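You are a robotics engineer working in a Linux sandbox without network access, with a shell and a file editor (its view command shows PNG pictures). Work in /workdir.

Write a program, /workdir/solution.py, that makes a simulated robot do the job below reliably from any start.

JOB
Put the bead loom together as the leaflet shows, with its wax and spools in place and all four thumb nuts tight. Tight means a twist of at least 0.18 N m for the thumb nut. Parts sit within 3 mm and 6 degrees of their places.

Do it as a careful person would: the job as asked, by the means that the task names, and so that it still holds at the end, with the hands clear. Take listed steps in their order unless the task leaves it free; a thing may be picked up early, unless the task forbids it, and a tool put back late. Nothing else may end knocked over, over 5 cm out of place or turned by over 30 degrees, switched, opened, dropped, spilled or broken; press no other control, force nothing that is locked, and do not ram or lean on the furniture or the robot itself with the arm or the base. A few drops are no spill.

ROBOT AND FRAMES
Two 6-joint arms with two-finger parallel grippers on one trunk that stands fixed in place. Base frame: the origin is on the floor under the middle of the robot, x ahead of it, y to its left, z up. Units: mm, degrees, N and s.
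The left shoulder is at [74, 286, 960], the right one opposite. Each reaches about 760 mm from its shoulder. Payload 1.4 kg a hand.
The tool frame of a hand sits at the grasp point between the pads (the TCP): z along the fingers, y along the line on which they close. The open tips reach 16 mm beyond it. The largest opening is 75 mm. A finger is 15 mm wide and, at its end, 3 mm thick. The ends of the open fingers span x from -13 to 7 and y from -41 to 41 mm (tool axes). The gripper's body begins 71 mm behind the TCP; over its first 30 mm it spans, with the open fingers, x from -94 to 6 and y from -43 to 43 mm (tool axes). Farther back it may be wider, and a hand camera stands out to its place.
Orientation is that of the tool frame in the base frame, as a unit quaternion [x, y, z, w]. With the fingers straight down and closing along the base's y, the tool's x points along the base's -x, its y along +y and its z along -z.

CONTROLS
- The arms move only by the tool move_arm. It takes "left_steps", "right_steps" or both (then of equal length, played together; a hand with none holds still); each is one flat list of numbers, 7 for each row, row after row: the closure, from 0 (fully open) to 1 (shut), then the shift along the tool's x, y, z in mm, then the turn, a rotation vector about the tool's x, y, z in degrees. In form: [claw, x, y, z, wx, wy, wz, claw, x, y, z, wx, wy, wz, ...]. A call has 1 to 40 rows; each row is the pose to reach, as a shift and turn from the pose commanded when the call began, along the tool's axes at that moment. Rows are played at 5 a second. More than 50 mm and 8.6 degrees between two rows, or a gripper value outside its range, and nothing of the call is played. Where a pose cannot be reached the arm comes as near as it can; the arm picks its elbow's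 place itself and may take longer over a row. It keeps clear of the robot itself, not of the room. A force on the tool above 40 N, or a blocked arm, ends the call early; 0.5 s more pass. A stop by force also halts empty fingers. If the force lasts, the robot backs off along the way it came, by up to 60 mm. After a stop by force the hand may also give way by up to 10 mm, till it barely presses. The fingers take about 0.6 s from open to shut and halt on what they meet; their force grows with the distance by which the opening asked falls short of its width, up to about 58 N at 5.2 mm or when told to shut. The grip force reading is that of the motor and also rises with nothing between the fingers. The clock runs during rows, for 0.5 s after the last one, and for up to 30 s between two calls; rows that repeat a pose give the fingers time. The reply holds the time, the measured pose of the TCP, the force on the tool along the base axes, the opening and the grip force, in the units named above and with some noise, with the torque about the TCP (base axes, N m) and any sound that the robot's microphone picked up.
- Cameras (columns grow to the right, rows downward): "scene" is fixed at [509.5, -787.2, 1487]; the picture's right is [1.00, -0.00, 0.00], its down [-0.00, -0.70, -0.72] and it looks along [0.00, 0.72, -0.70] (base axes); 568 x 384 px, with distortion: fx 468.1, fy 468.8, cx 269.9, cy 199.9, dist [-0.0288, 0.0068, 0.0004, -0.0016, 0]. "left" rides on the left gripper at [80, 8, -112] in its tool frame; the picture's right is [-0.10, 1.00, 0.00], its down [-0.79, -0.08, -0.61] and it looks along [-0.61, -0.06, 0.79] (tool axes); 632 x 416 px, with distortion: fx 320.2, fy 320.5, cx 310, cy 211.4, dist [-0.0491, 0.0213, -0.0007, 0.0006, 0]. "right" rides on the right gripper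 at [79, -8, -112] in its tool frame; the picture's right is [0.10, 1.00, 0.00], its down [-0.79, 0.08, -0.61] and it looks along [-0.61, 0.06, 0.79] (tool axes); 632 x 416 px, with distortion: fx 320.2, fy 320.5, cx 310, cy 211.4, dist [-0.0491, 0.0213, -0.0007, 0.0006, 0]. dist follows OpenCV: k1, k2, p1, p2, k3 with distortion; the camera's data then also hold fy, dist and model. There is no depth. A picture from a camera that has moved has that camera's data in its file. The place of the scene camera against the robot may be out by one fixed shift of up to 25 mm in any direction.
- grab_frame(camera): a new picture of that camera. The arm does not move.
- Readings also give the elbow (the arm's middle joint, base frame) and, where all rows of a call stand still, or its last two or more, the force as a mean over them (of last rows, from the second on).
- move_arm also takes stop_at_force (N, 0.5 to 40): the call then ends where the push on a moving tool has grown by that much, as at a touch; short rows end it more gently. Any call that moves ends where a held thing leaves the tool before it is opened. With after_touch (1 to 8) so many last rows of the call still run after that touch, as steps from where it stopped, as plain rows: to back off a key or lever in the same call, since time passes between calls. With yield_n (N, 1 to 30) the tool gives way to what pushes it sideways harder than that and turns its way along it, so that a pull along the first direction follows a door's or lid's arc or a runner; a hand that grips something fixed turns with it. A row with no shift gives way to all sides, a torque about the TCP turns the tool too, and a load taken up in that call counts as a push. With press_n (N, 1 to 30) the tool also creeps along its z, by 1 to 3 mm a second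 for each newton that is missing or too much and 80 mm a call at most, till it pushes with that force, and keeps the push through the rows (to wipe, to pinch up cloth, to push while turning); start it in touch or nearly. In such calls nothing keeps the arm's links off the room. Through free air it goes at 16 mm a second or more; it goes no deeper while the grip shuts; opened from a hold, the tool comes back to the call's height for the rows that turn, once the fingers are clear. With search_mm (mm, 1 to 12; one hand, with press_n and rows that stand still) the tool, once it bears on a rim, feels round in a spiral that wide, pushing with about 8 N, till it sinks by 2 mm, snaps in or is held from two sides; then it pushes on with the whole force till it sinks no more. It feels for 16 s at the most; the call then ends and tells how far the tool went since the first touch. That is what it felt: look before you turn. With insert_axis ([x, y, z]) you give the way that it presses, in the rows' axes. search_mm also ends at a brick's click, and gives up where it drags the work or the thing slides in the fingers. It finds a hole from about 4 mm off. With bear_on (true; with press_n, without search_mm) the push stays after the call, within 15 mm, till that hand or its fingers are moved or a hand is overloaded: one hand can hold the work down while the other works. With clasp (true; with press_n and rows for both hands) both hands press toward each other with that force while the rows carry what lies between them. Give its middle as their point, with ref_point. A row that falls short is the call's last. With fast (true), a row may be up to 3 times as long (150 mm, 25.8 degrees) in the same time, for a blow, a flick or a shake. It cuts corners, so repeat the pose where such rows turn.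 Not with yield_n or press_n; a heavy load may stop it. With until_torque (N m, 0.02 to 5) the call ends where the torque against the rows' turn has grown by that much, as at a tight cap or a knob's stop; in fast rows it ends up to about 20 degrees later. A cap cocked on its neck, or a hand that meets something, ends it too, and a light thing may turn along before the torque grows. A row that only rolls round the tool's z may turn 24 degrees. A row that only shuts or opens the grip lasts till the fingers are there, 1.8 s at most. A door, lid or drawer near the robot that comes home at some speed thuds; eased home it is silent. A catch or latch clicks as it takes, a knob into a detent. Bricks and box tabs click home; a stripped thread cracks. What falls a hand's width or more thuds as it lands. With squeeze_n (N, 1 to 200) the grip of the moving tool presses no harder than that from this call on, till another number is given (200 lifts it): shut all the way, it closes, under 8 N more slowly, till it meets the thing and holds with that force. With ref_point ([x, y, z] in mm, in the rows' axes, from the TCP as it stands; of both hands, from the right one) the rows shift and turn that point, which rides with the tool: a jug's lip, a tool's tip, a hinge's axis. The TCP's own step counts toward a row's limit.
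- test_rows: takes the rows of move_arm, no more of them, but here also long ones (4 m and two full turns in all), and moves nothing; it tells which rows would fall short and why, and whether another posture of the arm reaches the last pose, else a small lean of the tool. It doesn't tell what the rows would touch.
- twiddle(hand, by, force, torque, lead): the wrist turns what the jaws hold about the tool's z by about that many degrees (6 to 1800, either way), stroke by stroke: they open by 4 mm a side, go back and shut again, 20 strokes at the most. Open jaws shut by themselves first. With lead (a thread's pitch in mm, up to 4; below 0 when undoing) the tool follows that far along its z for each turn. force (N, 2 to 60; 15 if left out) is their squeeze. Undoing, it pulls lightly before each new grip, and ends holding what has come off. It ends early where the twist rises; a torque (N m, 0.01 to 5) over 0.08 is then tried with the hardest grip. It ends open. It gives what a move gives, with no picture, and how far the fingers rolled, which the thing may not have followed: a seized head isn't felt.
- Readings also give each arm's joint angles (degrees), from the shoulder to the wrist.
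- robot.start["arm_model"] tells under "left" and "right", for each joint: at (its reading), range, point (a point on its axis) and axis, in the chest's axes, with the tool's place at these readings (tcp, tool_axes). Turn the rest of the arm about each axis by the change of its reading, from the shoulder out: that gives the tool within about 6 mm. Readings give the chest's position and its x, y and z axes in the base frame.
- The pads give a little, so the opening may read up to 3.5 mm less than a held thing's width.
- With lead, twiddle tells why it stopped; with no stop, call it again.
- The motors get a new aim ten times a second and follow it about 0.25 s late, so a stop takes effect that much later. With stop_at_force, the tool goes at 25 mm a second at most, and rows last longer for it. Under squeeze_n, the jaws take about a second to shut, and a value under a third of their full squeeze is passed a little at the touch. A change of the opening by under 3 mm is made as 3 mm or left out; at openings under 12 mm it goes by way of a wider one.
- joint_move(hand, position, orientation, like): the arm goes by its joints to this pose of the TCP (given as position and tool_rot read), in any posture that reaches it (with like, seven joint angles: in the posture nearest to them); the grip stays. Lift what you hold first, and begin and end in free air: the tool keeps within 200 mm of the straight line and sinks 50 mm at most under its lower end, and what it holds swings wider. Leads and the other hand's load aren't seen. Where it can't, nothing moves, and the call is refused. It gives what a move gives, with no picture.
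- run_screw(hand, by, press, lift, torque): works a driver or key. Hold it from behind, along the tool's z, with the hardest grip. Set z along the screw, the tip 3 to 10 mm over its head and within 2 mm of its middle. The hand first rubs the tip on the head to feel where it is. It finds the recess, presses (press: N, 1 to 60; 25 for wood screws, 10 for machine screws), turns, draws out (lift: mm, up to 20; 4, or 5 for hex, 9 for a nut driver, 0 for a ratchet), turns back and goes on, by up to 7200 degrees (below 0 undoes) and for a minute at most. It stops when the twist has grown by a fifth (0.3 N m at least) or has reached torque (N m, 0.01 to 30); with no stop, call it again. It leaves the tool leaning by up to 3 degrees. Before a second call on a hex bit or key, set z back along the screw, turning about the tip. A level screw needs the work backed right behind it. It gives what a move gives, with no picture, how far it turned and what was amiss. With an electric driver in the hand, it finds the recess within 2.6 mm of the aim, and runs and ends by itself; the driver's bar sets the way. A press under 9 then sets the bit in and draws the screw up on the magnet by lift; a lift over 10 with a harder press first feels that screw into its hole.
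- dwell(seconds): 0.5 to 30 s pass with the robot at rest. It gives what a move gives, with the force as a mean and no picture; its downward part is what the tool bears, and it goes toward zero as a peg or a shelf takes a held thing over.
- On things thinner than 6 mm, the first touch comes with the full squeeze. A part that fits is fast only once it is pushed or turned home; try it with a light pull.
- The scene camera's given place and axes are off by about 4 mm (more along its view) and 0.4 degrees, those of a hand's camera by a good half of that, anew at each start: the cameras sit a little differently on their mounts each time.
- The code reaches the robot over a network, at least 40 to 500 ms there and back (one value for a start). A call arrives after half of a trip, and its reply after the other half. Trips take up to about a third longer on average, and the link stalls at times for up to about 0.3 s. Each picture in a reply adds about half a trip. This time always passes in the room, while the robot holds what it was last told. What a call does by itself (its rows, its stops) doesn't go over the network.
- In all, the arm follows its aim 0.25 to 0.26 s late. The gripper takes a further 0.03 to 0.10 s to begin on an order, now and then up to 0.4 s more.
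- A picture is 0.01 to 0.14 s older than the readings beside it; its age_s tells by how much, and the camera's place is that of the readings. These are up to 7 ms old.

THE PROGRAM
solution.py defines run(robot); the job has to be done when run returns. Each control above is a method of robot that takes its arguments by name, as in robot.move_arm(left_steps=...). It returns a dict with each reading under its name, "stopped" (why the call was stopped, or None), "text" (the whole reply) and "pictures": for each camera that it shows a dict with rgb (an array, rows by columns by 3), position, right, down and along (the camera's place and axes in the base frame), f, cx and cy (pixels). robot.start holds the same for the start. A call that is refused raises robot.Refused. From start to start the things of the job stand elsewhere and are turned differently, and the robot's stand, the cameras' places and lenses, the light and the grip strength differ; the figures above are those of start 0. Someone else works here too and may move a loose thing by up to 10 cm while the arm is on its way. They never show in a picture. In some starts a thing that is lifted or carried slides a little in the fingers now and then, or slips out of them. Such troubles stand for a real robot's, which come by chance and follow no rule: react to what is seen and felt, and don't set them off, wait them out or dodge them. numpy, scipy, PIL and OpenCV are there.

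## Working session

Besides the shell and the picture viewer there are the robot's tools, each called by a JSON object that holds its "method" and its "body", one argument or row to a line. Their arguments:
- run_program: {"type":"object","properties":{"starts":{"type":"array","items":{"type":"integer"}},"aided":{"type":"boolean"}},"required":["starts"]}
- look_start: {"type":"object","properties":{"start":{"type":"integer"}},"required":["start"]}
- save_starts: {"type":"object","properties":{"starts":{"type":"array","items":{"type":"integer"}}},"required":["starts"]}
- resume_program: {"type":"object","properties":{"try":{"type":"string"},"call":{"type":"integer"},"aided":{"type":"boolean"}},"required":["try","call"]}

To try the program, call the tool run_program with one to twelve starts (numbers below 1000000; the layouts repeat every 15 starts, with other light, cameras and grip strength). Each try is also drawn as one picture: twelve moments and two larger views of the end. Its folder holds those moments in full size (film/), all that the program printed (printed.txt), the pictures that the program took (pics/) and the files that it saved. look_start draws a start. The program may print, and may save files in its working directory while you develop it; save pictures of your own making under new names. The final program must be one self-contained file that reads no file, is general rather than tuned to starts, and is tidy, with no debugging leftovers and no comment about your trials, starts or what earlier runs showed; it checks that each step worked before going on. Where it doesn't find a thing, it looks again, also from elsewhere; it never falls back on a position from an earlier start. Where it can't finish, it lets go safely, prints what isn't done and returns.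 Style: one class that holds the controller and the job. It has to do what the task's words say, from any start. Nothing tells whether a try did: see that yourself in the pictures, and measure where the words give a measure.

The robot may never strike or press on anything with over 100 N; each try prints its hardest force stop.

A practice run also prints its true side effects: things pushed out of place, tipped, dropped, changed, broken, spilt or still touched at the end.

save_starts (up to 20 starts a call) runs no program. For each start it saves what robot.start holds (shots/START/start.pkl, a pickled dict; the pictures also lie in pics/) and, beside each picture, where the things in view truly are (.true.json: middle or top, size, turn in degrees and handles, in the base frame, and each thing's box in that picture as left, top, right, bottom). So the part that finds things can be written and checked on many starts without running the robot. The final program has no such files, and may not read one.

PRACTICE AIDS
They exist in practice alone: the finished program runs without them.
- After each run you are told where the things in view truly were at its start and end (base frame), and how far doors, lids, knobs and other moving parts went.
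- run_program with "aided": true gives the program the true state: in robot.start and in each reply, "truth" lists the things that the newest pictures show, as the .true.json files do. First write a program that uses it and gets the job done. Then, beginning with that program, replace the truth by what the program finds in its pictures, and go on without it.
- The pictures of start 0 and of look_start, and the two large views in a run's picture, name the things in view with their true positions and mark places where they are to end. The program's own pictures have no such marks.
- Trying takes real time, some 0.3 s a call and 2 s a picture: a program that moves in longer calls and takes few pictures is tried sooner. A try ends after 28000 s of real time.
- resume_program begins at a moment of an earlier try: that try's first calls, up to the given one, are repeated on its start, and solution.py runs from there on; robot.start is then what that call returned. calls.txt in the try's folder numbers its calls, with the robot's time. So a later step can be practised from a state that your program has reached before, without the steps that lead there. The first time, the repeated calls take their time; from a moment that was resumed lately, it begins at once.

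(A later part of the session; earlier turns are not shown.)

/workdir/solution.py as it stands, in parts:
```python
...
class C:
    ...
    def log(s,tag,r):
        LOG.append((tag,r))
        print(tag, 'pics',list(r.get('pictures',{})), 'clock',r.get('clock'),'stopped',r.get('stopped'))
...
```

View /workdir/v/a.png

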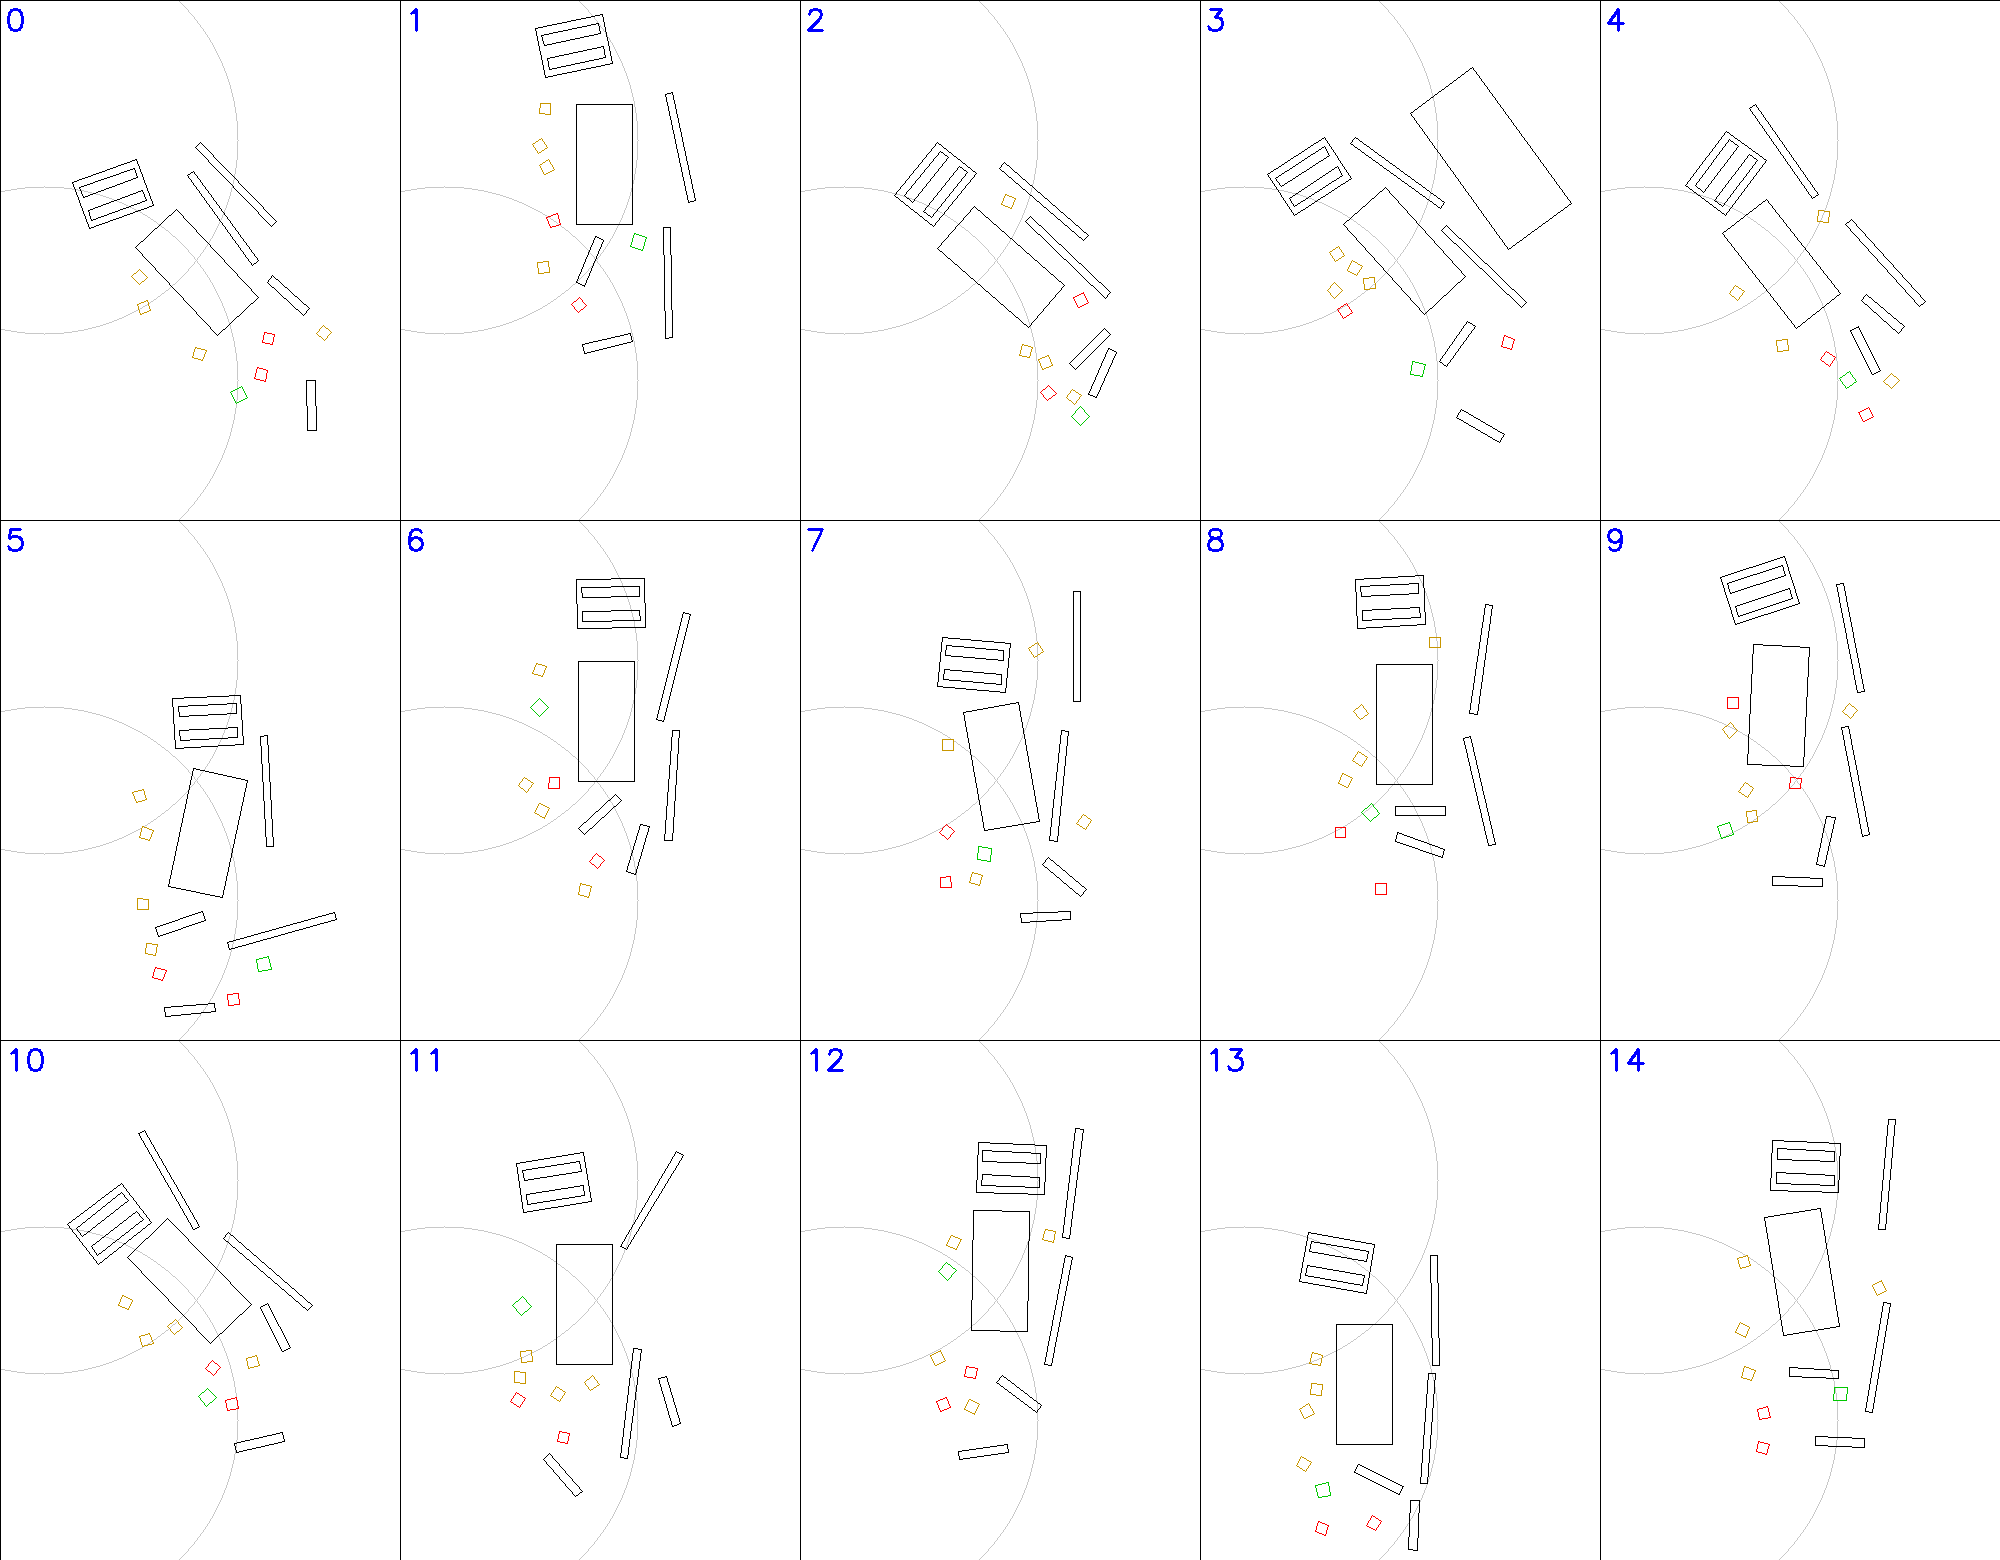

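```bash
cd /workdir; cat > dev/base.py <<'EOF'
import numpy as np, pickle, time
from scipy.spatial.transform import Rotation as Rot
IDX=[0,1,3,4,5,6]
def rot(a,deg):
    return Rot.from_rotvec(np.asarray(a,float)*np.radians(deg)).as_matrix()
class Arm:
    def __init__(s,start,h):
        m=start['arm_model'][h]; c=np.array(start['chest position'])
        s.at=np.array(m['at'])[IDX]; s.rng=np.array(m['range'])[IDX]
        s.pt=np.array(m['point'])[IDX]+c; s.ax=np.array(m['axis'])[IDX]; s.ax/=np.linalg.norm(s.ax,axis=1)[:,None]
        s.tcp=np.array(m['tcp'])+c; s.R=Rot.from_matrix(np.array(m['tool_axes']).T).as_matrix()
    def fk(s,q,jac=False):
        R=np.eye(3);t=np.zeros(3);A=[];P=[]
        for i in range(6):
            A.append(R@s.ax[i]);P.append(R@s.pt[i]+t)
            Q=rot(s.ax[i],q[i]-s.at[i]); t=t+R@(s.pt[i]-Q@s.pt[i]); R=R@Q
        p=R@s.tcp+t; Rt=R@s.R
        if not jac: return p,Rt
        A=np.array(A);P=np.array(P)
        return p,Rt,np.vstack([np.cross(A,p-P).T,A.T]),P
    def ik(s,p,R,q0=(0,40,60,70,90,0),it=40,margin=3):
        q=np.array(q0,float)
        for _ in range(it):
            a,B,J,_=s.fk(q,True)
            e=np.r_[p-a,200*Rot.from_matrix(R@B.T).as_rotvec()]
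            if np.linalg.norm(e)<0.05: break
            J=J*np.array([1,1,1,200,200,200])[:,None]
            dq=np.degrees(np.linalg.solve(J.T@J+25*np.eye(6),J.T@e))
            dq*=min(1,20/np.abs(dq).max())
            q=np.clip(q+dq,s.rng[:,0]+margin,s.rng[:,1]-margin)
        return q,np.linalg.norm(e)
def down(yaw,pitch=0,roll=0):
    return rot([0,0,1],yaw)@rot([0,1,0],-pitch)@rot([0,0,1],roll)@np.diag([-1.,1,-1])
def pose(r,h):
    return np.array(r[h+'_position'],float), Rot.from_quat(r[h+'_tool_rot']).as_matrix()
LOG=[]
class C:
    def __init__(s,robot):
        s.robot=robot; s.r=robot.start; s.arm={h:Arm(s.r,h) for h in('left','right')}
        s.cmd={h:pose(s.r,h) for h in s.arm}; s.claw={h:0 for h in s.arm}; s.truth=s.r.get('truth')
        LOG.append(('start',s.r))
    def q(s,h): return np.array(s.r[h+'_joint angles'])[IDX]
    def rows(s,h,poses,**kw):
        p0,R0=s.cmd[h]
        while poses:
            part,poses=poses[:40],poses[40:]
            p0,R0=s.cmd[h]; rows=[]
            for p,R in part: rows+=[s.claw[h],*(R0.T@(p-p0)),*Rot.from_matrix(R0.T@R).as_rotvec(degrees=True)]
            s.r=s.robot.move_arm(**{h+'_steps':[float(x) for x in rows]},**kw)
            s.cmd[h]=part[-1]
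            LOG.append(('move',dict(s.r,hand=h,cmd=s.cmd[h])))
            if s.r['stopped'] or 'out of reach' in s.r['text']:
                print('   !!',s.r['stopped'],s.note()); s.cmd[h]=pose(s.r,h); break
    def note(s):
        return [l for l in s.r['text'].split('\n') if not l.startswith(('left_','right_','chest','clock')) and 'joints allow' not in l]
    def err(s,h):
        p,R=pose(s.r,h); a,B=s.cmd[h]
        return np.round(p-a,1),np.round(Rot.from_matrix(R@B.T).as_rotvec(degrees=True),1)
    def goq(s,h,q):
        A=s.arm[h]; q0,_=A.ik(*s.cmd[h],s.q(h),margin=0)
        n=int(np.ceil(np.abs(q-q0).max()/4))+1
        s.rows(h,[A.fk(q0+(q-q0)*i/n) for i in range(1,n+1)])
    def line(s,h,p,R=None,step=30,**kw):
        p0,R0=s.cmd[h]; R=R0 if R is None else R; p=np.array(p,float)
        w=Rot.from_matrix(R@R0.T).as_rotvec()
        n=int(max(1,np.ceil(np.linalg.norm(p-p0)/step),np.ceil(np.degrees(np.linalg.norm(w))/7)))
        s.rows(h,[(p0+(p-p0)*i/n,Rot.from_rotvec(w*i/n).as_matrix()@R0) for i in range(1,n+1)],**kw)
    def go(s,h,p,R):
        q,e=s.arm[h].ik(np.array(p,float),R)
        if e>0.5: print('no ik',p); return False
        s.goq(h,q); return True
    def grab(s,h,tag=''):
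        r=s.robot.grab_frame(camera=h); s.truth=r.get('truth')
        LOG.append(('pic',dict(s.r,pic=r['pictures'][h],cam=h,tag=tag,truth=r.get('truth'))))
        return r['pictures'][h]
    def find(s,name): return [t for t in s.truth if t['name']==name]
def save(): pickle.dump(LOG,open('log.pkl','wb'))
EOF
cat > dev/e1.py <<'EOF'
def view(c,h,tgt,dist,rs,zmin,tries=400,pitches=(-15,45),rolls=(-100,100)):
    A=c.arm[h]
    for _ in range(tries):
        az=np.degrees(np.arctan2(tgt[1]-A.pt[0][1],tgt[0]-60))
        R=down(az+rs.uniform(-25,25),rs.uniform(*pitches),rs.uniform(*rolls))
        d=np.array([-np.sin(np.radians(21)),0,np.cos(np.radians(21))])
        cam=np.array(tgt)-R@d*dist
        p=cam-R@np.array([80,0,-112])
        if p[2]<zmin or cam[2]<zmin+30 or p[0]>640: continue
        q,e=A.ik(p,R,margin=5)
        if e<0.5 and A.fk(q,True)[3][3][2]>980:
            c.line(h,c.cmd[h][0]+[0,0,max(0,890-c.cmd[h][0][2])])
            q2,e=A.ik(p+[0,0,max(0,890-p[2])],R,q)
            c.goq(h,q2); c.goq(h,q); return True
    print('no view',tgt); return False
def run(robot):
    c=C(robot); rs=np.random.RandomState(1); T=list(c.truth)
    c.goq('left',np.array([-40,0,90,80,90,0.]))
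    c.goq('right',np.array([-50,0,90,80,90,0.]))
    c.grab('scene')
    c.goq('right',np.array([0,10,90,80,90,0.]))
    bed=[t for t in T if t['name']=='loom bed'][0]
    for i in range(30):
        if view(c,'right',np.array(bed['centre'])+[rs.uniform(-30,30),rs.uniform(-60,60),-30],rs.uniform(220,380),rs,875):
            print('err',*c.err('right')); c.grab('right','bed')
    for name in ['thumb nut','thread wax','warp spool','comb bar','loom side']:
        t=min([t for t in T if t['name']==name],key=lambda t:t['centre'][1])
        for i in range(4):
            if view(c,'right',t['centre'],200 if name=='loom side' else 170,rs,800,pitches=(0,15) if i<2 else (25,40),rolls=(-50,50)): c.grab('right',name)
    c.line('right',c.cmd['right'][0]+[0,0,80])
    c.go('right',[400,-400,900],down(0))
    for d in [0,0.5,0.5,0.5,1,1,1,2,2,-1,-1,-1,-1,-2,-2,-2]:
        c.line('right',c.cmd['right'][0]+[d,0,0]); print('x',d,c.r['right_position'],*c.err('right'),c.r['right_contact_force'])
    for d in [0,0.5,0.5,0.5,1,1,1,2,2,-1,-1,-1,-1,-2,-2,-2]:
        c.line('right',c.cmd['right'][0]+[0,d,0]); print('y',d,c.r['right_position'],*c.err('right'),c.r['right_contact_force'])
    c.goq('right',np.array([-50,0,90,80,90,0.]))
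    c.goq('left',np.array([10,10,90,80,90,0.]))
    t=[t for t in T if t['name']=='roller rest'][0]
    for i in range(8):
        if view(c,'left',t['centre'],200,rs,820,pitches=(-10,15) if i<4 else (20,40),rolls=(-60,60)): c.grab('left','rest')
    save()
EOF
cat dev/base.py dev/e1.py > solution.py
```

```text
(no output)
```

{"method": "run_program", "body": {
  "starts": [13],
  "aided": true
}}

```text
start 13: the program ran to its end; ended at 260 s after 196 calls; force stops 0; side effects: none; picture: runs/004_start13/film.png
truly, at the start (base frame, mm): loom bed middle [360.0, -210.0, 784.0], turned -90.0 degrees; thread wax middle [258.0, -476.0, 750.0], turned 11.0 degrees; warp spool middle [385.0, -558.0, 760.0], turned -30.0 degrees; loom side middle [537.0, -26.0, 763.0], turned 91.0 degrees; warp roller middle [298.0, 121.0, 763.0], turned -100.0 degrees; comb bar middle [397.0, -448.0, 749.0], turned 64.0 degrees; warp spool middle [255.0, -571.0, 760.0], turned 71.0 degrees; loom side middle [520.0, -321.0, 763.0], turned -94.0 degrees; warp roller middle [287.0, 62.0, 763.0], turned -100.0 degrees; comb bar middle [485.0, -563.0, 749.0], turned 177.0 degrees; thumb nut middle [241.0, -224.0, 748.0], turned -4.0 degrees; thumb nut middle [209.0, -410.0, 748.0], turned 148.0 degrees; thumb nut middle [217.0, -278.0, 748.0], turned 119.0 degrees; thumb nut middle [241.0, -148.0, 748.0], turned -104.0 degrees; roller rest middle [293.0, 92.0, 753.0], turned -100.0 degrees
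truly, at the end (base frame, mm): loom bed middle [360.0, -210.0, 784.0], turned -90.0 degrees; thread wax middle [258.0, -476.0, 750.0], turned 11.0 degrees; warp spool middle [385.0, -558.0, 760.0], turned -30.0 degrees; loom side middle [537.0, -26.0, 763.0], turned 91.0 degrees; warp roller middle [298.0, 121.0, 763.0], turned -100.0 degrees; comb bar middle [397.0, -448.0, 749.0], turned 64.0 degrees; warp spool middle [255.0, -571.0, 760.0], turned 71.0 degrees; loom side middle [520.0, -321.0, 763.0], turned -94.0 degrees; warp roller middle [287.0, 62.0, 763.0], turned -100.0 degrees; comb bar middle [485.0, -563.0, 749.0], turned 177.0 degrees; thumb nut middle [241.0, -224.0, 748.0], turned -4.0 degrees; thumb nut middle [209.0, -410.0, 748.0], turned 148.0 degrees; thumb nut middle [217.0, -278.0, 748.0], turned 119.0 degrees; thumb nut middle [241.0, -148.0, 748.0], turned -104.0 degrees; roller rest middle [293.0, 92.0, 753.0], turned -100.0 degrees
.0]
x 0 [401.1, -399.2, 902.4] [1.1 0.8 2.4] [-0.1 -0.3  0.1] [-1.3, 1.1, -0.1]
x 0.5 [401.1, -399.2, 902.4] [0.6 0.8 2.4] [-0.1 -0.3  0.1] [-1.7, 0.9, -0.5]
x 0.5 [401.1, -399.3, 902.2] [0.1 0.7 2.2] [-0.1 -0.3  0.1] [-2.0, 1.1, -0.4]
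x 0.5 [401.1, -399.3, 902.2] [-0.4  0.7  2.2] [-0.1 -0.3  0.1] [-2.0, 0.3, -0.5]
x 1 [403.1, -399.2, 902.8] [0.6 0.8 2.8] [-0.1 -0.3  0.2] [-7.7, 2.1, -1.9]
x 1 [403.0, -399.7, 903.0] [-0.5  0.3  3. ] [-0.1 -0.5  0.1] [-2.5, 1.2, -0.4]
x 1 [405.2, -398.8, 902.2] [0.7 1.2 2.2] [-0.1 -0.3  0.2] [-10.3, 2.1, -2.7]
x 2 [406.7, -400.9, 902.7] [ 0.2 -0.9  2.7] [ 0.  -0.3 -0. ] [-11.4, 2.2, -3.1]
x 2 [408.8, -400.5, 902.6] [ 0.3 -0.5  2.6] [-0.1 -0.3 -0. ] [-2.4, 1.0, -0.2]
x -1 [408.8, -399.7, 902.8] [1.3 0.3 2.8] [-0.1 -0.3  0.1] [4.9, -1.7, 0.2]
x -1 [408.3, -400.3, 902.4] [ 1.8 -0.3  2.4] [ 0.  -0.3 -0. ] [1.7, -0.4, 0.6]
x -1 [406.8, -399.9, 901.2] [1.3 0.1 1.2] [ 0.  0. -0.] [1.8, -0.4, -0.4]
x -1 [405.2, -399.7, 900.4] [0.7 0.3 0.4] [ 0.1  0.2 -0. ] [2.1, -0.4, -0.2]
x -2 [402.8, -399.4, 900.9] [0.3 0.6 0.9] [ 0.1  0.5 -0.1] [3.2, -0.1, -0.2]
x -2 [400.7, -399.6, 900.2] [0.2 0.4 0.2] [ 0.1  0.5 -0.1] [7.0, -0.1, 0.5]
x -2 [398.3, -399.5, 900.7] [-0.2  0.5  0.7] [ 0.1  0.3 -0.2] [9.3, -1.5, 0.8]
y 0 [398.2, -399.3, 900.4] [-0.3  0.7  0.4] [ 0.1  0.3 -0.2] [2.1, 0.1, 1.0]
y 0.5 [398.5, -398.7, 900.4] [0.  0.8 0.4] [ 0.1  0.3 -0.1] [0.8, -0.3, 0.0]
y 0.5 [398.5, -398.8, 900.5] [0.  0.2 0.5] [ 0.1  0.3 -0.1] [3.1, -0.9, 0.1]
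y 0.5 [398.5, -398.8, 900.5] [ 0.  -0.3  0.5] [ 0.1  0.3 -0.1] [2.5, -0.6, -0.1]
y 1 [398.5, -397.8, 900.3] [ 0.  -0.3  0.3] [ 0.1  0.3 -0. ] [5.9, -2.2, 1.5]
y 1 [398.0, -397.2, 900.4] [-0.5 -0.7  0.4] [ 0.1  0.5 -0.1] [-1.2, -0.4, 0.1]
y 1 [398.0, -397.4, 900.8] [-0.5 -1.9  0.8] [ 0.1  0.3 -0.3] [9.2, -1.8, 0.6]
y 2 [397.6, -394.8, 900.2] [-0.9 -1.3  0.2] [ 0.1  0.5 -0.1] [4.0, -1.7, 0.7]
y 2 [398.4, -392.2, 900.2] [-0.1 -0.7  0.2] [ 0.1  0.5 -0.1] [2.5, -1.4, 0.8]
y -1 [398.3, -392.7, 900.2] [-0.2 -0.2  0.2] [ 0.1  0.5 -0.1] [2.2, -0.7, 0.1]
y -1 [397.9, -393.4, 900.3] [-0.6  0.1  0.3] [ 0.1  0.5 -0.2] [-1.4, 0.2, -0.5]
y -1 [397.8, -393.6, 900.4] [-0.7  0.9  0.4] [ 0.1  0.5 -0.2] [1.2, 0.4, -0.1]
y -1 [397.9, -394.1, 900.1] [-0.6  1.4  0.1] [ 0.1  0.5 -0.2] [1.2, 0.0, -1.4]
y -2 [397.6, -396.2, 900.7] [-0.9  1.3  0.7] [ 0.1  0.5 -0.2] [-2.9, 2.1, -3.5]
y -2 [398.8, -398.8, 901.1] [0.3 0.7 1.1] [ 0.1  0.1 -0.2] [-4.3, 2.5, -0.5]
y -2 [398.5, -400.2, 901.7] [0.  1.3 1.7] [ 0.   0.  -0.3] [-1.7, 1.5, -1.1]
```

```bash
cd /workdir; grep -v '^[xy] ' runs/004_start13/printed.txt | head -40 | cut -c1-200; python3 -c "
import pickle,cv2,numpy as np
L=pickle.load(open('runs/004_start13/log.pkl','rb'))
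P=[r for t,r in L if t=='pic']
print([(i,r['tag']) for i,r in enumerate(P) if r['tag']!='bed'])
import sys
def crop(r,w=300,h=220):
    im=r['pic']['rgb'][:,:,::-1]
    return cv2.resize(im[10:10+h,310-w//2:310+w//2],None,fx=1.6,fy=1.6,interpolation=cv2.INTER_CUBIC)
ims=[crop(r) for r in P if r['tag'] in('thumb nut','thread wax','warp spool','comb bar')]
while len(ims)%4: ims.append(ims[0]*0)
cv2.imwrite('v/a.png',np.vstack([np.hstack(ims[i:i+4]) for i in range(0,len(ims),4)]))
ims=[r['pic']['rgb'][:300,:,::-1] for r in P if r['tag'] in('loom side','rest')]
while len(ims)%3: ims.append(ims[0]*0)
cv2.imwrite('v/b.png',np.vstack([np.hstack(ims[i:i+3]) for i in range(0,len(ims),3)]))
"
```

```text
no view [ 355.02132028 -183.56106079  754.        ]
err [ 0.3  0.3 -0. ] [-0.4  0.3  0.5]
no view [ 334.47444428 -225.56331675  754.        ]
no view [ 341.67562411 -178.63977408  754.        ]
err [0.1 0.6 1.4] [ 0.3 -0.3  0.3]
no view [ 383.25532753 -176.36884681  754.        ]
err [ 0.4 -0.7  2.6] [-0.  -0.4 -0.2]
err [0.2 1.2 0.6] [0.2 0.3 0.5]
err [3.1 0.2 1.9] [-0.2 -0.7 -0. ]
   !! None ["right hand out of reach, approached as far as the arm can: row 7 (row 7: the arm would meet the robot's body; short by 6.0 mm and 7.0 degrees)"]
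   !! None ["right hand out of reach, approached as far as the arm can: row 1 (row 1: the arm would meet the robot's body; short by 4.0 mm and 5.0 degrees)"]
err [0. 0. 0.] [0. 0. 0.]
no view [ 332.94584889 -215.65663945  754.        ]
   !! None ["right hand out of reach, approached as far as the arm can: row 1 (row 1: the arm would meet the robot's body; short by 2.0 mm and 4.0 degrees)"]
   !! None ["right hand out of reach, approached as far as the arm can: row 1 (row 1: the arm would meet the robot's body; short by 2.0 mm and 4.0 degrees)"]
err [0. 0. 0.] [0. 0. 0.]
   !! None ["right hand out of reach, approached as far as the arm can: row 1 (row 1: the arm would meet the robot's body; short by 3.0 mm and 4.0 degrees)"]
   !! None ["right hand out of reach, approached as far as the arm can: row 1 (row 1: the arm would meet the robot's body; short by 4.0 mm and 4.0 degrees)"]
err [0. 0. 0.] [0. 0. 0.]
no view [ 330.83481409 -258.35986367  754.        ]
   !! None ["right hand out of reach, approached as far as the arm can: row 1 (row 1: the arm would meet the robot's body; short by 3.0 mm and 3.0 degrees)"]
   !! None ["right hand out of reach, approached as far as the arm can: row 1 (row 1: the arm would meet the robot's body; short by 3.0 mm and 3.0 degrees)"]
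err [0. 0. 0.] [0. 0. 0.]
err [-3.6 -2.  -3.7] [-0.6  0.6  0.2]
err [-2.2 -0.8 -1.1] [-0.4 -0.6 -0.1]
err [-2.1 -1.5  0. ] [-0.4  0.3 -0.1]
err [-3.  -2.4 -1.9] [-0.3  0.1 -0. ]
no view [ 361.38941364 -218.09625445  754.        ]
err [-1.6 -1.9 -2.2] [-0.8 -0.   0.3]
err [-2.  -1.7  1.2] [-0.6 -0.1  0.2]
no view [ 357.0818688  -162.51766598  754.        ]
err [ 0.5  0.3 -2.5] [ 0.1  0.  -0.7]
err [-3.6  0.  -0.3] [-0.3  0.2 -0.2]
err [-1.4 -0.3 -1.6] [-0.2  0.3  0.2]
   !! None ["right hand out of reach, approached as far as the arm can: row 12 (row 12: the arm would meet the robot's body; short by 3.0 mm and 1.0 degrees)"]
   !! None ["right hand out of reach, approached as far as the arm can: row 1 (row 1: the arm would meet the robot's body; short by 6.0 mm and 2.0 degrees)"]
err [0. 0. 0.] [0. 0. 0.]
err [-3.9  1.  -0.9] [ 0.9 -0.1 -0.3]
err [-3.1 -0.1  0.6] [ 0.2 -0.3  0.2]
no view [ 332.95731434 -195.49249053  754.        ]
[(0, ''), (22, 'thread wax'), (23, 'thread wax'), (24, 'warp spool'), (25, 'warp spool'), (26, 'warp spool'), (27, 'warp spool'), (28, 'loom side'), (29, 'loom side'), (30, 'loom side'), (31, 'loom side'), (32, 'rest'), (33, 'rest'), (34, 'rest'), (35, 'rest'), (36, 'rest'), (37, 'rest'), (38, 'rest'), (39, 'rest')]
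```

View /workdir/v/a.png

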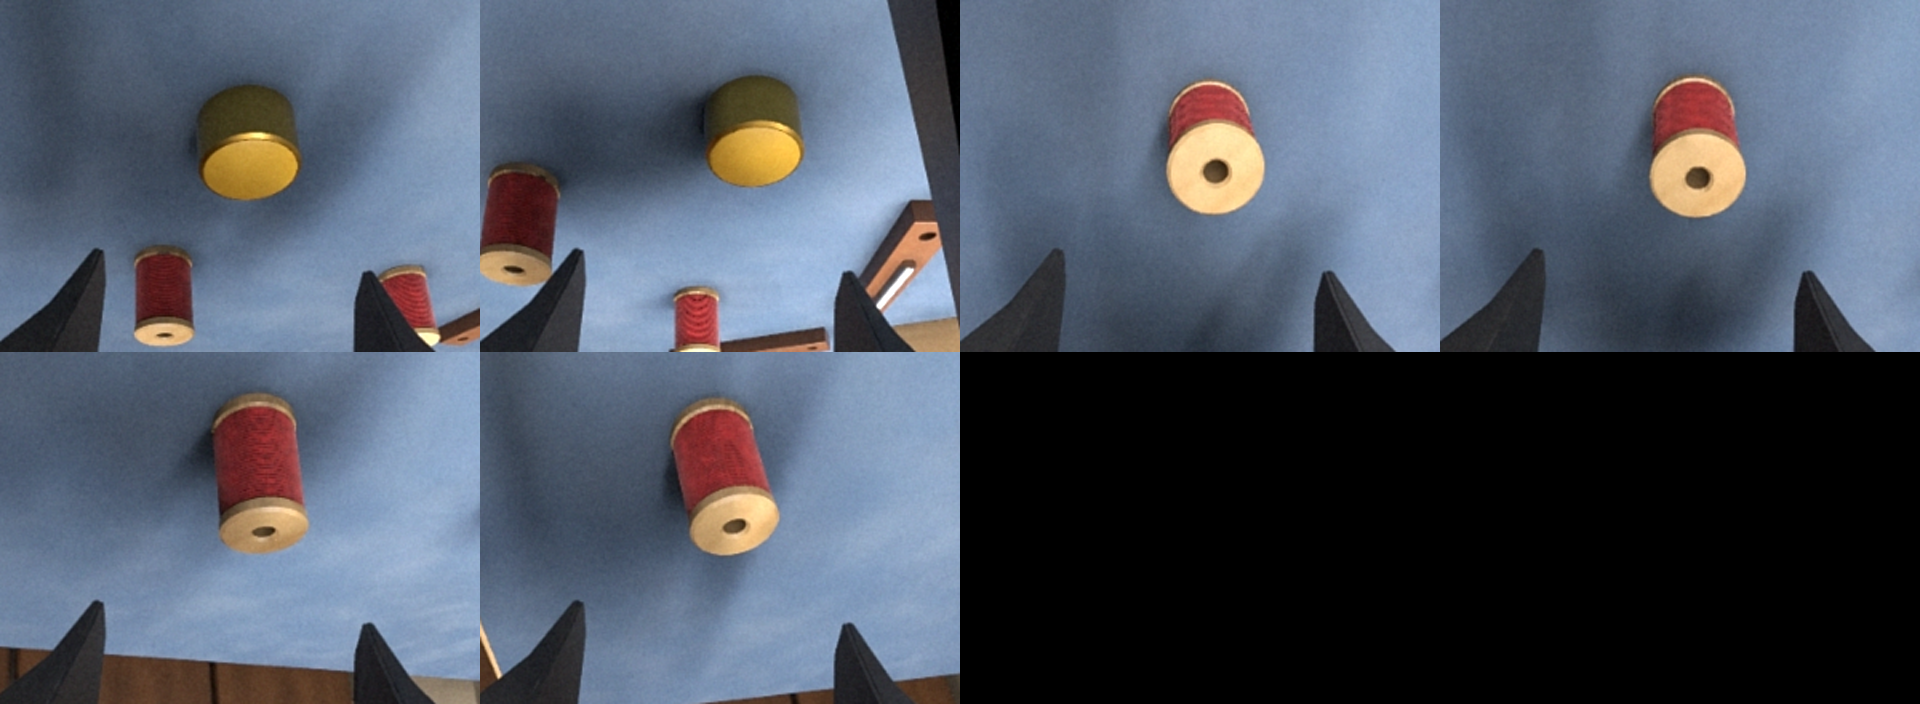

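View /workdir/v/b.png

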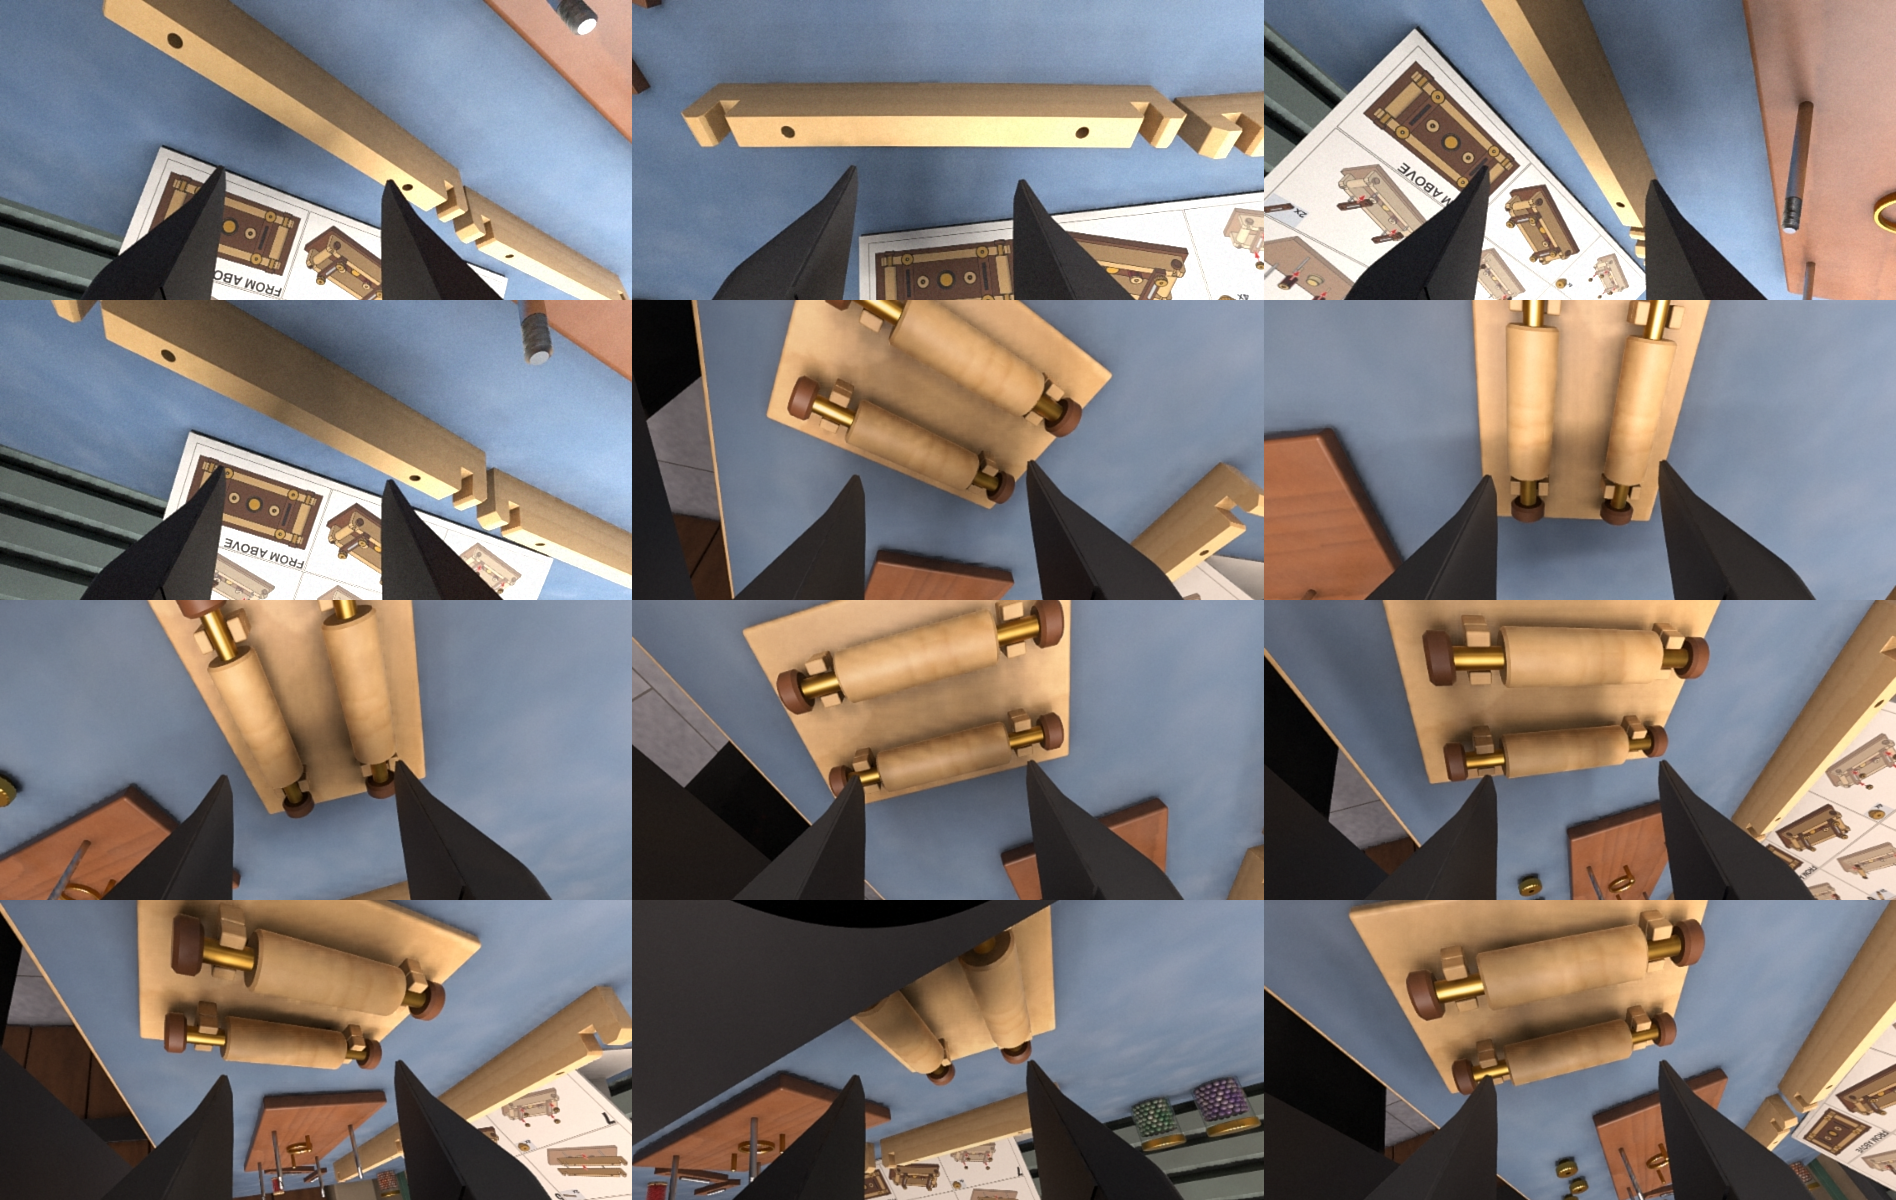

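```bash
cd /workdir; python3 -c "
import pickle,cv2,numpy as np
L=pickle.load(open('runs/004_start13/log.pkl','rb'))
P=[r for t,r in L if t=='pic']
ims=[P[i]['pic']['rgb'][:,:,::-1] for i in (0,1,2,3,11,13)]
ims[0]=cv2.resize(ims[0],(632,416))
cv2.imwrite('v/b.png',np.vstack([np.hstack(ims[i:i+3]) for i in range(0,len(ims),3)]))
"
```

```text
(no output)
```

View /workdir/v/b.png

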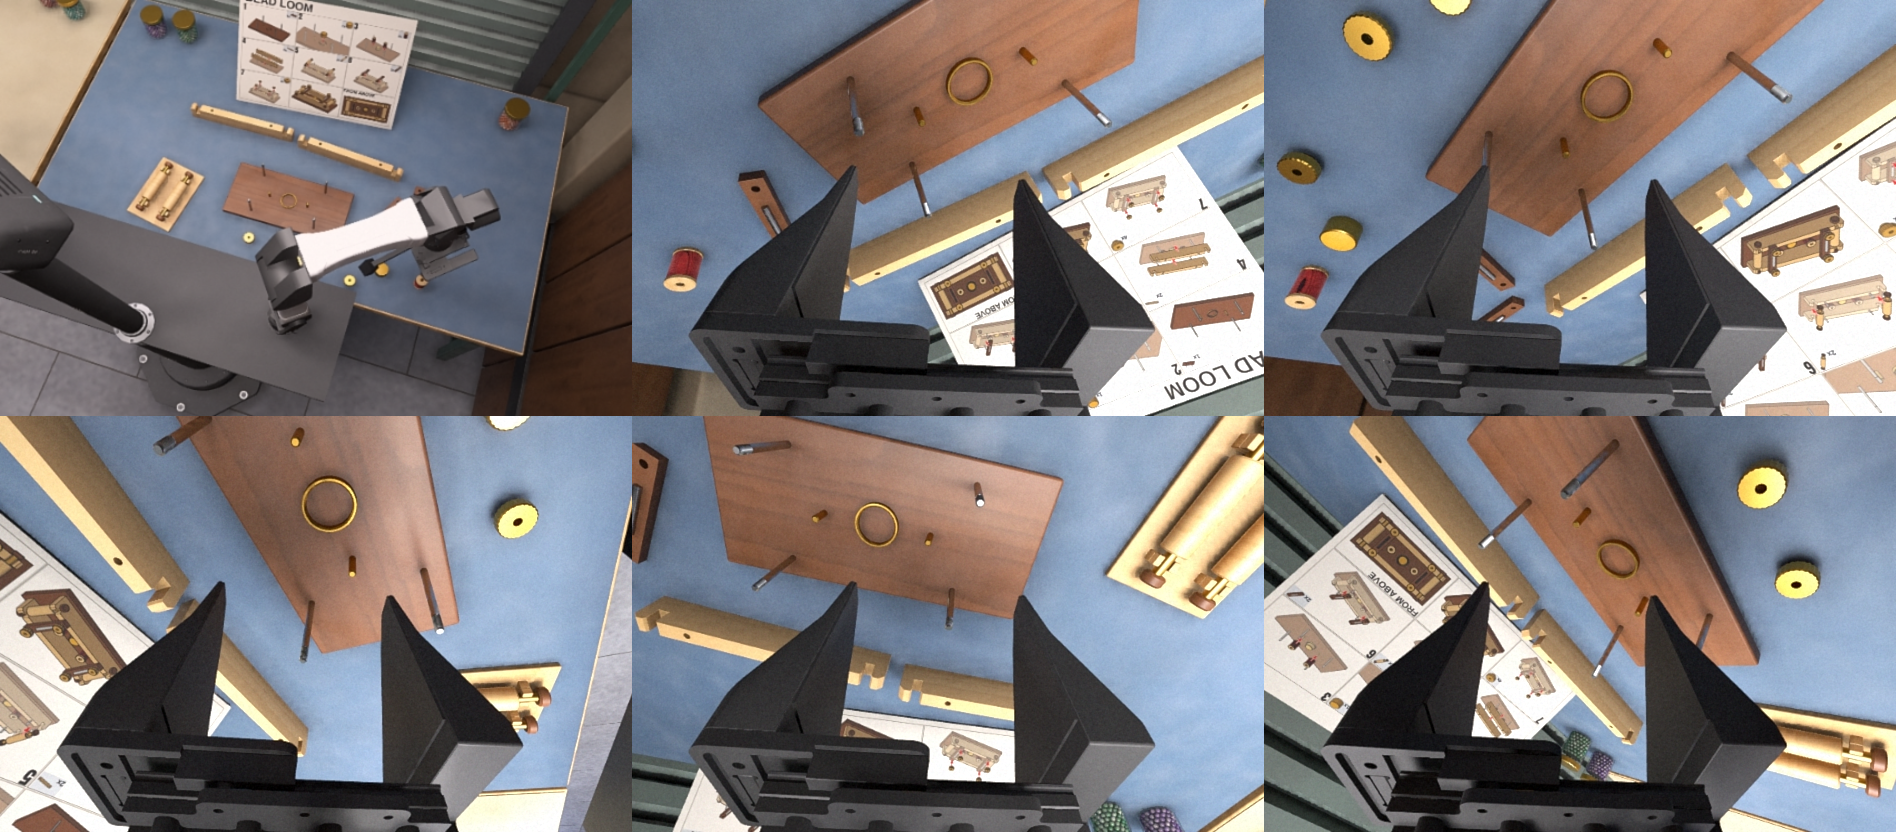

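```bash
cd /workdir; cat > dev/vis.py <<'EOF'
import numpy as np, cv2
from scipy.spatial.transform import Rotation as Rot
def T4(R=None,t=None):
    T=np.eye(4)
    if R is not None: T[:3,:3]=R
    if t is not None: T[:3,3]=t
    return T
def inv(T): return T4(T[:3,:3].T,-T[:3,:3].T@T[:3,3])
def ap(T,P): return np.asarray(P,float)@T[:3,:3].T+T[:3,3]
def tw(x): return T4(cv2.Rodrigues(np.radians(np.asarray(x[3:6],float)))[0],x[:3])
def untw(T): return np.r_[T[:3,3],Rot.from_matrix(T[:3,:3]).as_rotvec(degrees=True)]
def flat(x,y,yaw,z=740): return tw([x,y,z,0,0,yaw])
class View:
    def __init__(s,pic):
        s.rgb=pic['rgb']; s.h,s.w=s.rgb.shape[:2]
        s.f=np.array([pic['f'],pic['fy']]); s.c=np.array([pic['cx'],pic['cy']]); s.d=np.array(pic['dist'],float)
        s.T=T4(Rot.from_matrix(np.array([pic['right'],pic['down'],pic['along']]).T).as_matrix(),pic['position'])
        L=np.log(cv2.GaussianBlur(s.rgb.astype(np.float32),(0,0),0.6)+12)
        s.lum=L.mean(2); s.warm=L[...,0]-L[...,2]
        s.feat=np.dstack([s.lum,s.warm,L[...,1]-(L[...,0]+L[...,2])/2])
        dark=(s.rgb.max(2)<95)&(np.abs(s.warm)<0.3)
        s.block=np.zeros((s.h,s.w),bool)
    def proj(s,Pc):
        z=np.maximum(Pc[...,2],1); x=Pc[...,0]/z; y=Pc[...,1]/z; r2=np.minimum(x*x+y*y,3); k1,k2,p1,p2,k3=s.d
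        k=1+r2*(k1+r2*k2)
        return np.stack([x*k+2*p1*x*y+p2*(r2+2*x*x),y*k+p1*(r2+2*y*y)+2*p2*x*y],-1)*s.f+s.c
    def rays(s,uv):
        K=np.array([[s.f[0],0,s.c[0]],[0,s.f[1],s.c[1]],[0,0,1]])
        n=cv2.undistortPoints(np.asarray(uv,float).reshape(-1,1,2),K,s.d).reshape(-1,2)
        return np.c_[n,np.ones(len(n))]
    def onplane(s,uv,z,T=None):
        T=s.T if T is None else T; d=s.rays(uv)@T[:3,:3].T
        return T[:3,3]+d*((z-T[2,3])/d[:,2])[:,None]
EOF
python3 -c "
import sys;sys.path.insert(0,'dev')
from vis import *
import pickle
from scipy.optimize import least_squares
L=pickle.load(open('runs/004_start13/log.pkl','rb'))
P=[r for t,r in L if t=='pic']
v=View(P[11]['pic'])
B=flat(360,-210,-90)
uv=np.array([[431,62],[96,145],[244,108],[290,0]],float)
print(ap(inv(B),v.onplane(uv,752)).round(1))
print('stud feet',ap(inv(B),v.onplane([[156,29],[346,70],[161,142],[319,174]],752)).round(1))
print('stud tops',ap(inv(B),v.onplane([[105,34],[349,85],[123,169],[317,209]],828)).round(1))
print('peg',ap(inv(B),v.onplane([[192,97],[298,119],[223,108],[265,108]],752)).round(1))
im=v.rgb[:,:,::-1]
cv2.imwrite('v/a.png',cv2.resize(im[:230,60:460],None,fx=4,fy=4,interpolation=cv2.INTER_CUBIC))
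"
```

```text
[[-136.   -80.1   12. ]
 [ 168.8   69.4   12. ]
 [  17.7   -3.7   12. ]
 [  -8.6  -98.3   12. ]]
stud feet [[102.8 -53.4  12. ]
 [-67.  -57.2  12. ]
 [ 98.3  49.4  12. ]
 [-66.6  44.1  12. ]]
stud tops [[ 99.2 -49.7  88. ]
 [-67.9 -54.3  88. ]
 [ 92.8  47.9  88. ]
 [-68.6  43.4  88. ]]
peg [[ 68.1  -2.6  12. ]
 [-34.4  -5.5  12. ]
 [ 37.7   0.8  12. ]
 [ -1.9  -8.3  12. ]]
```

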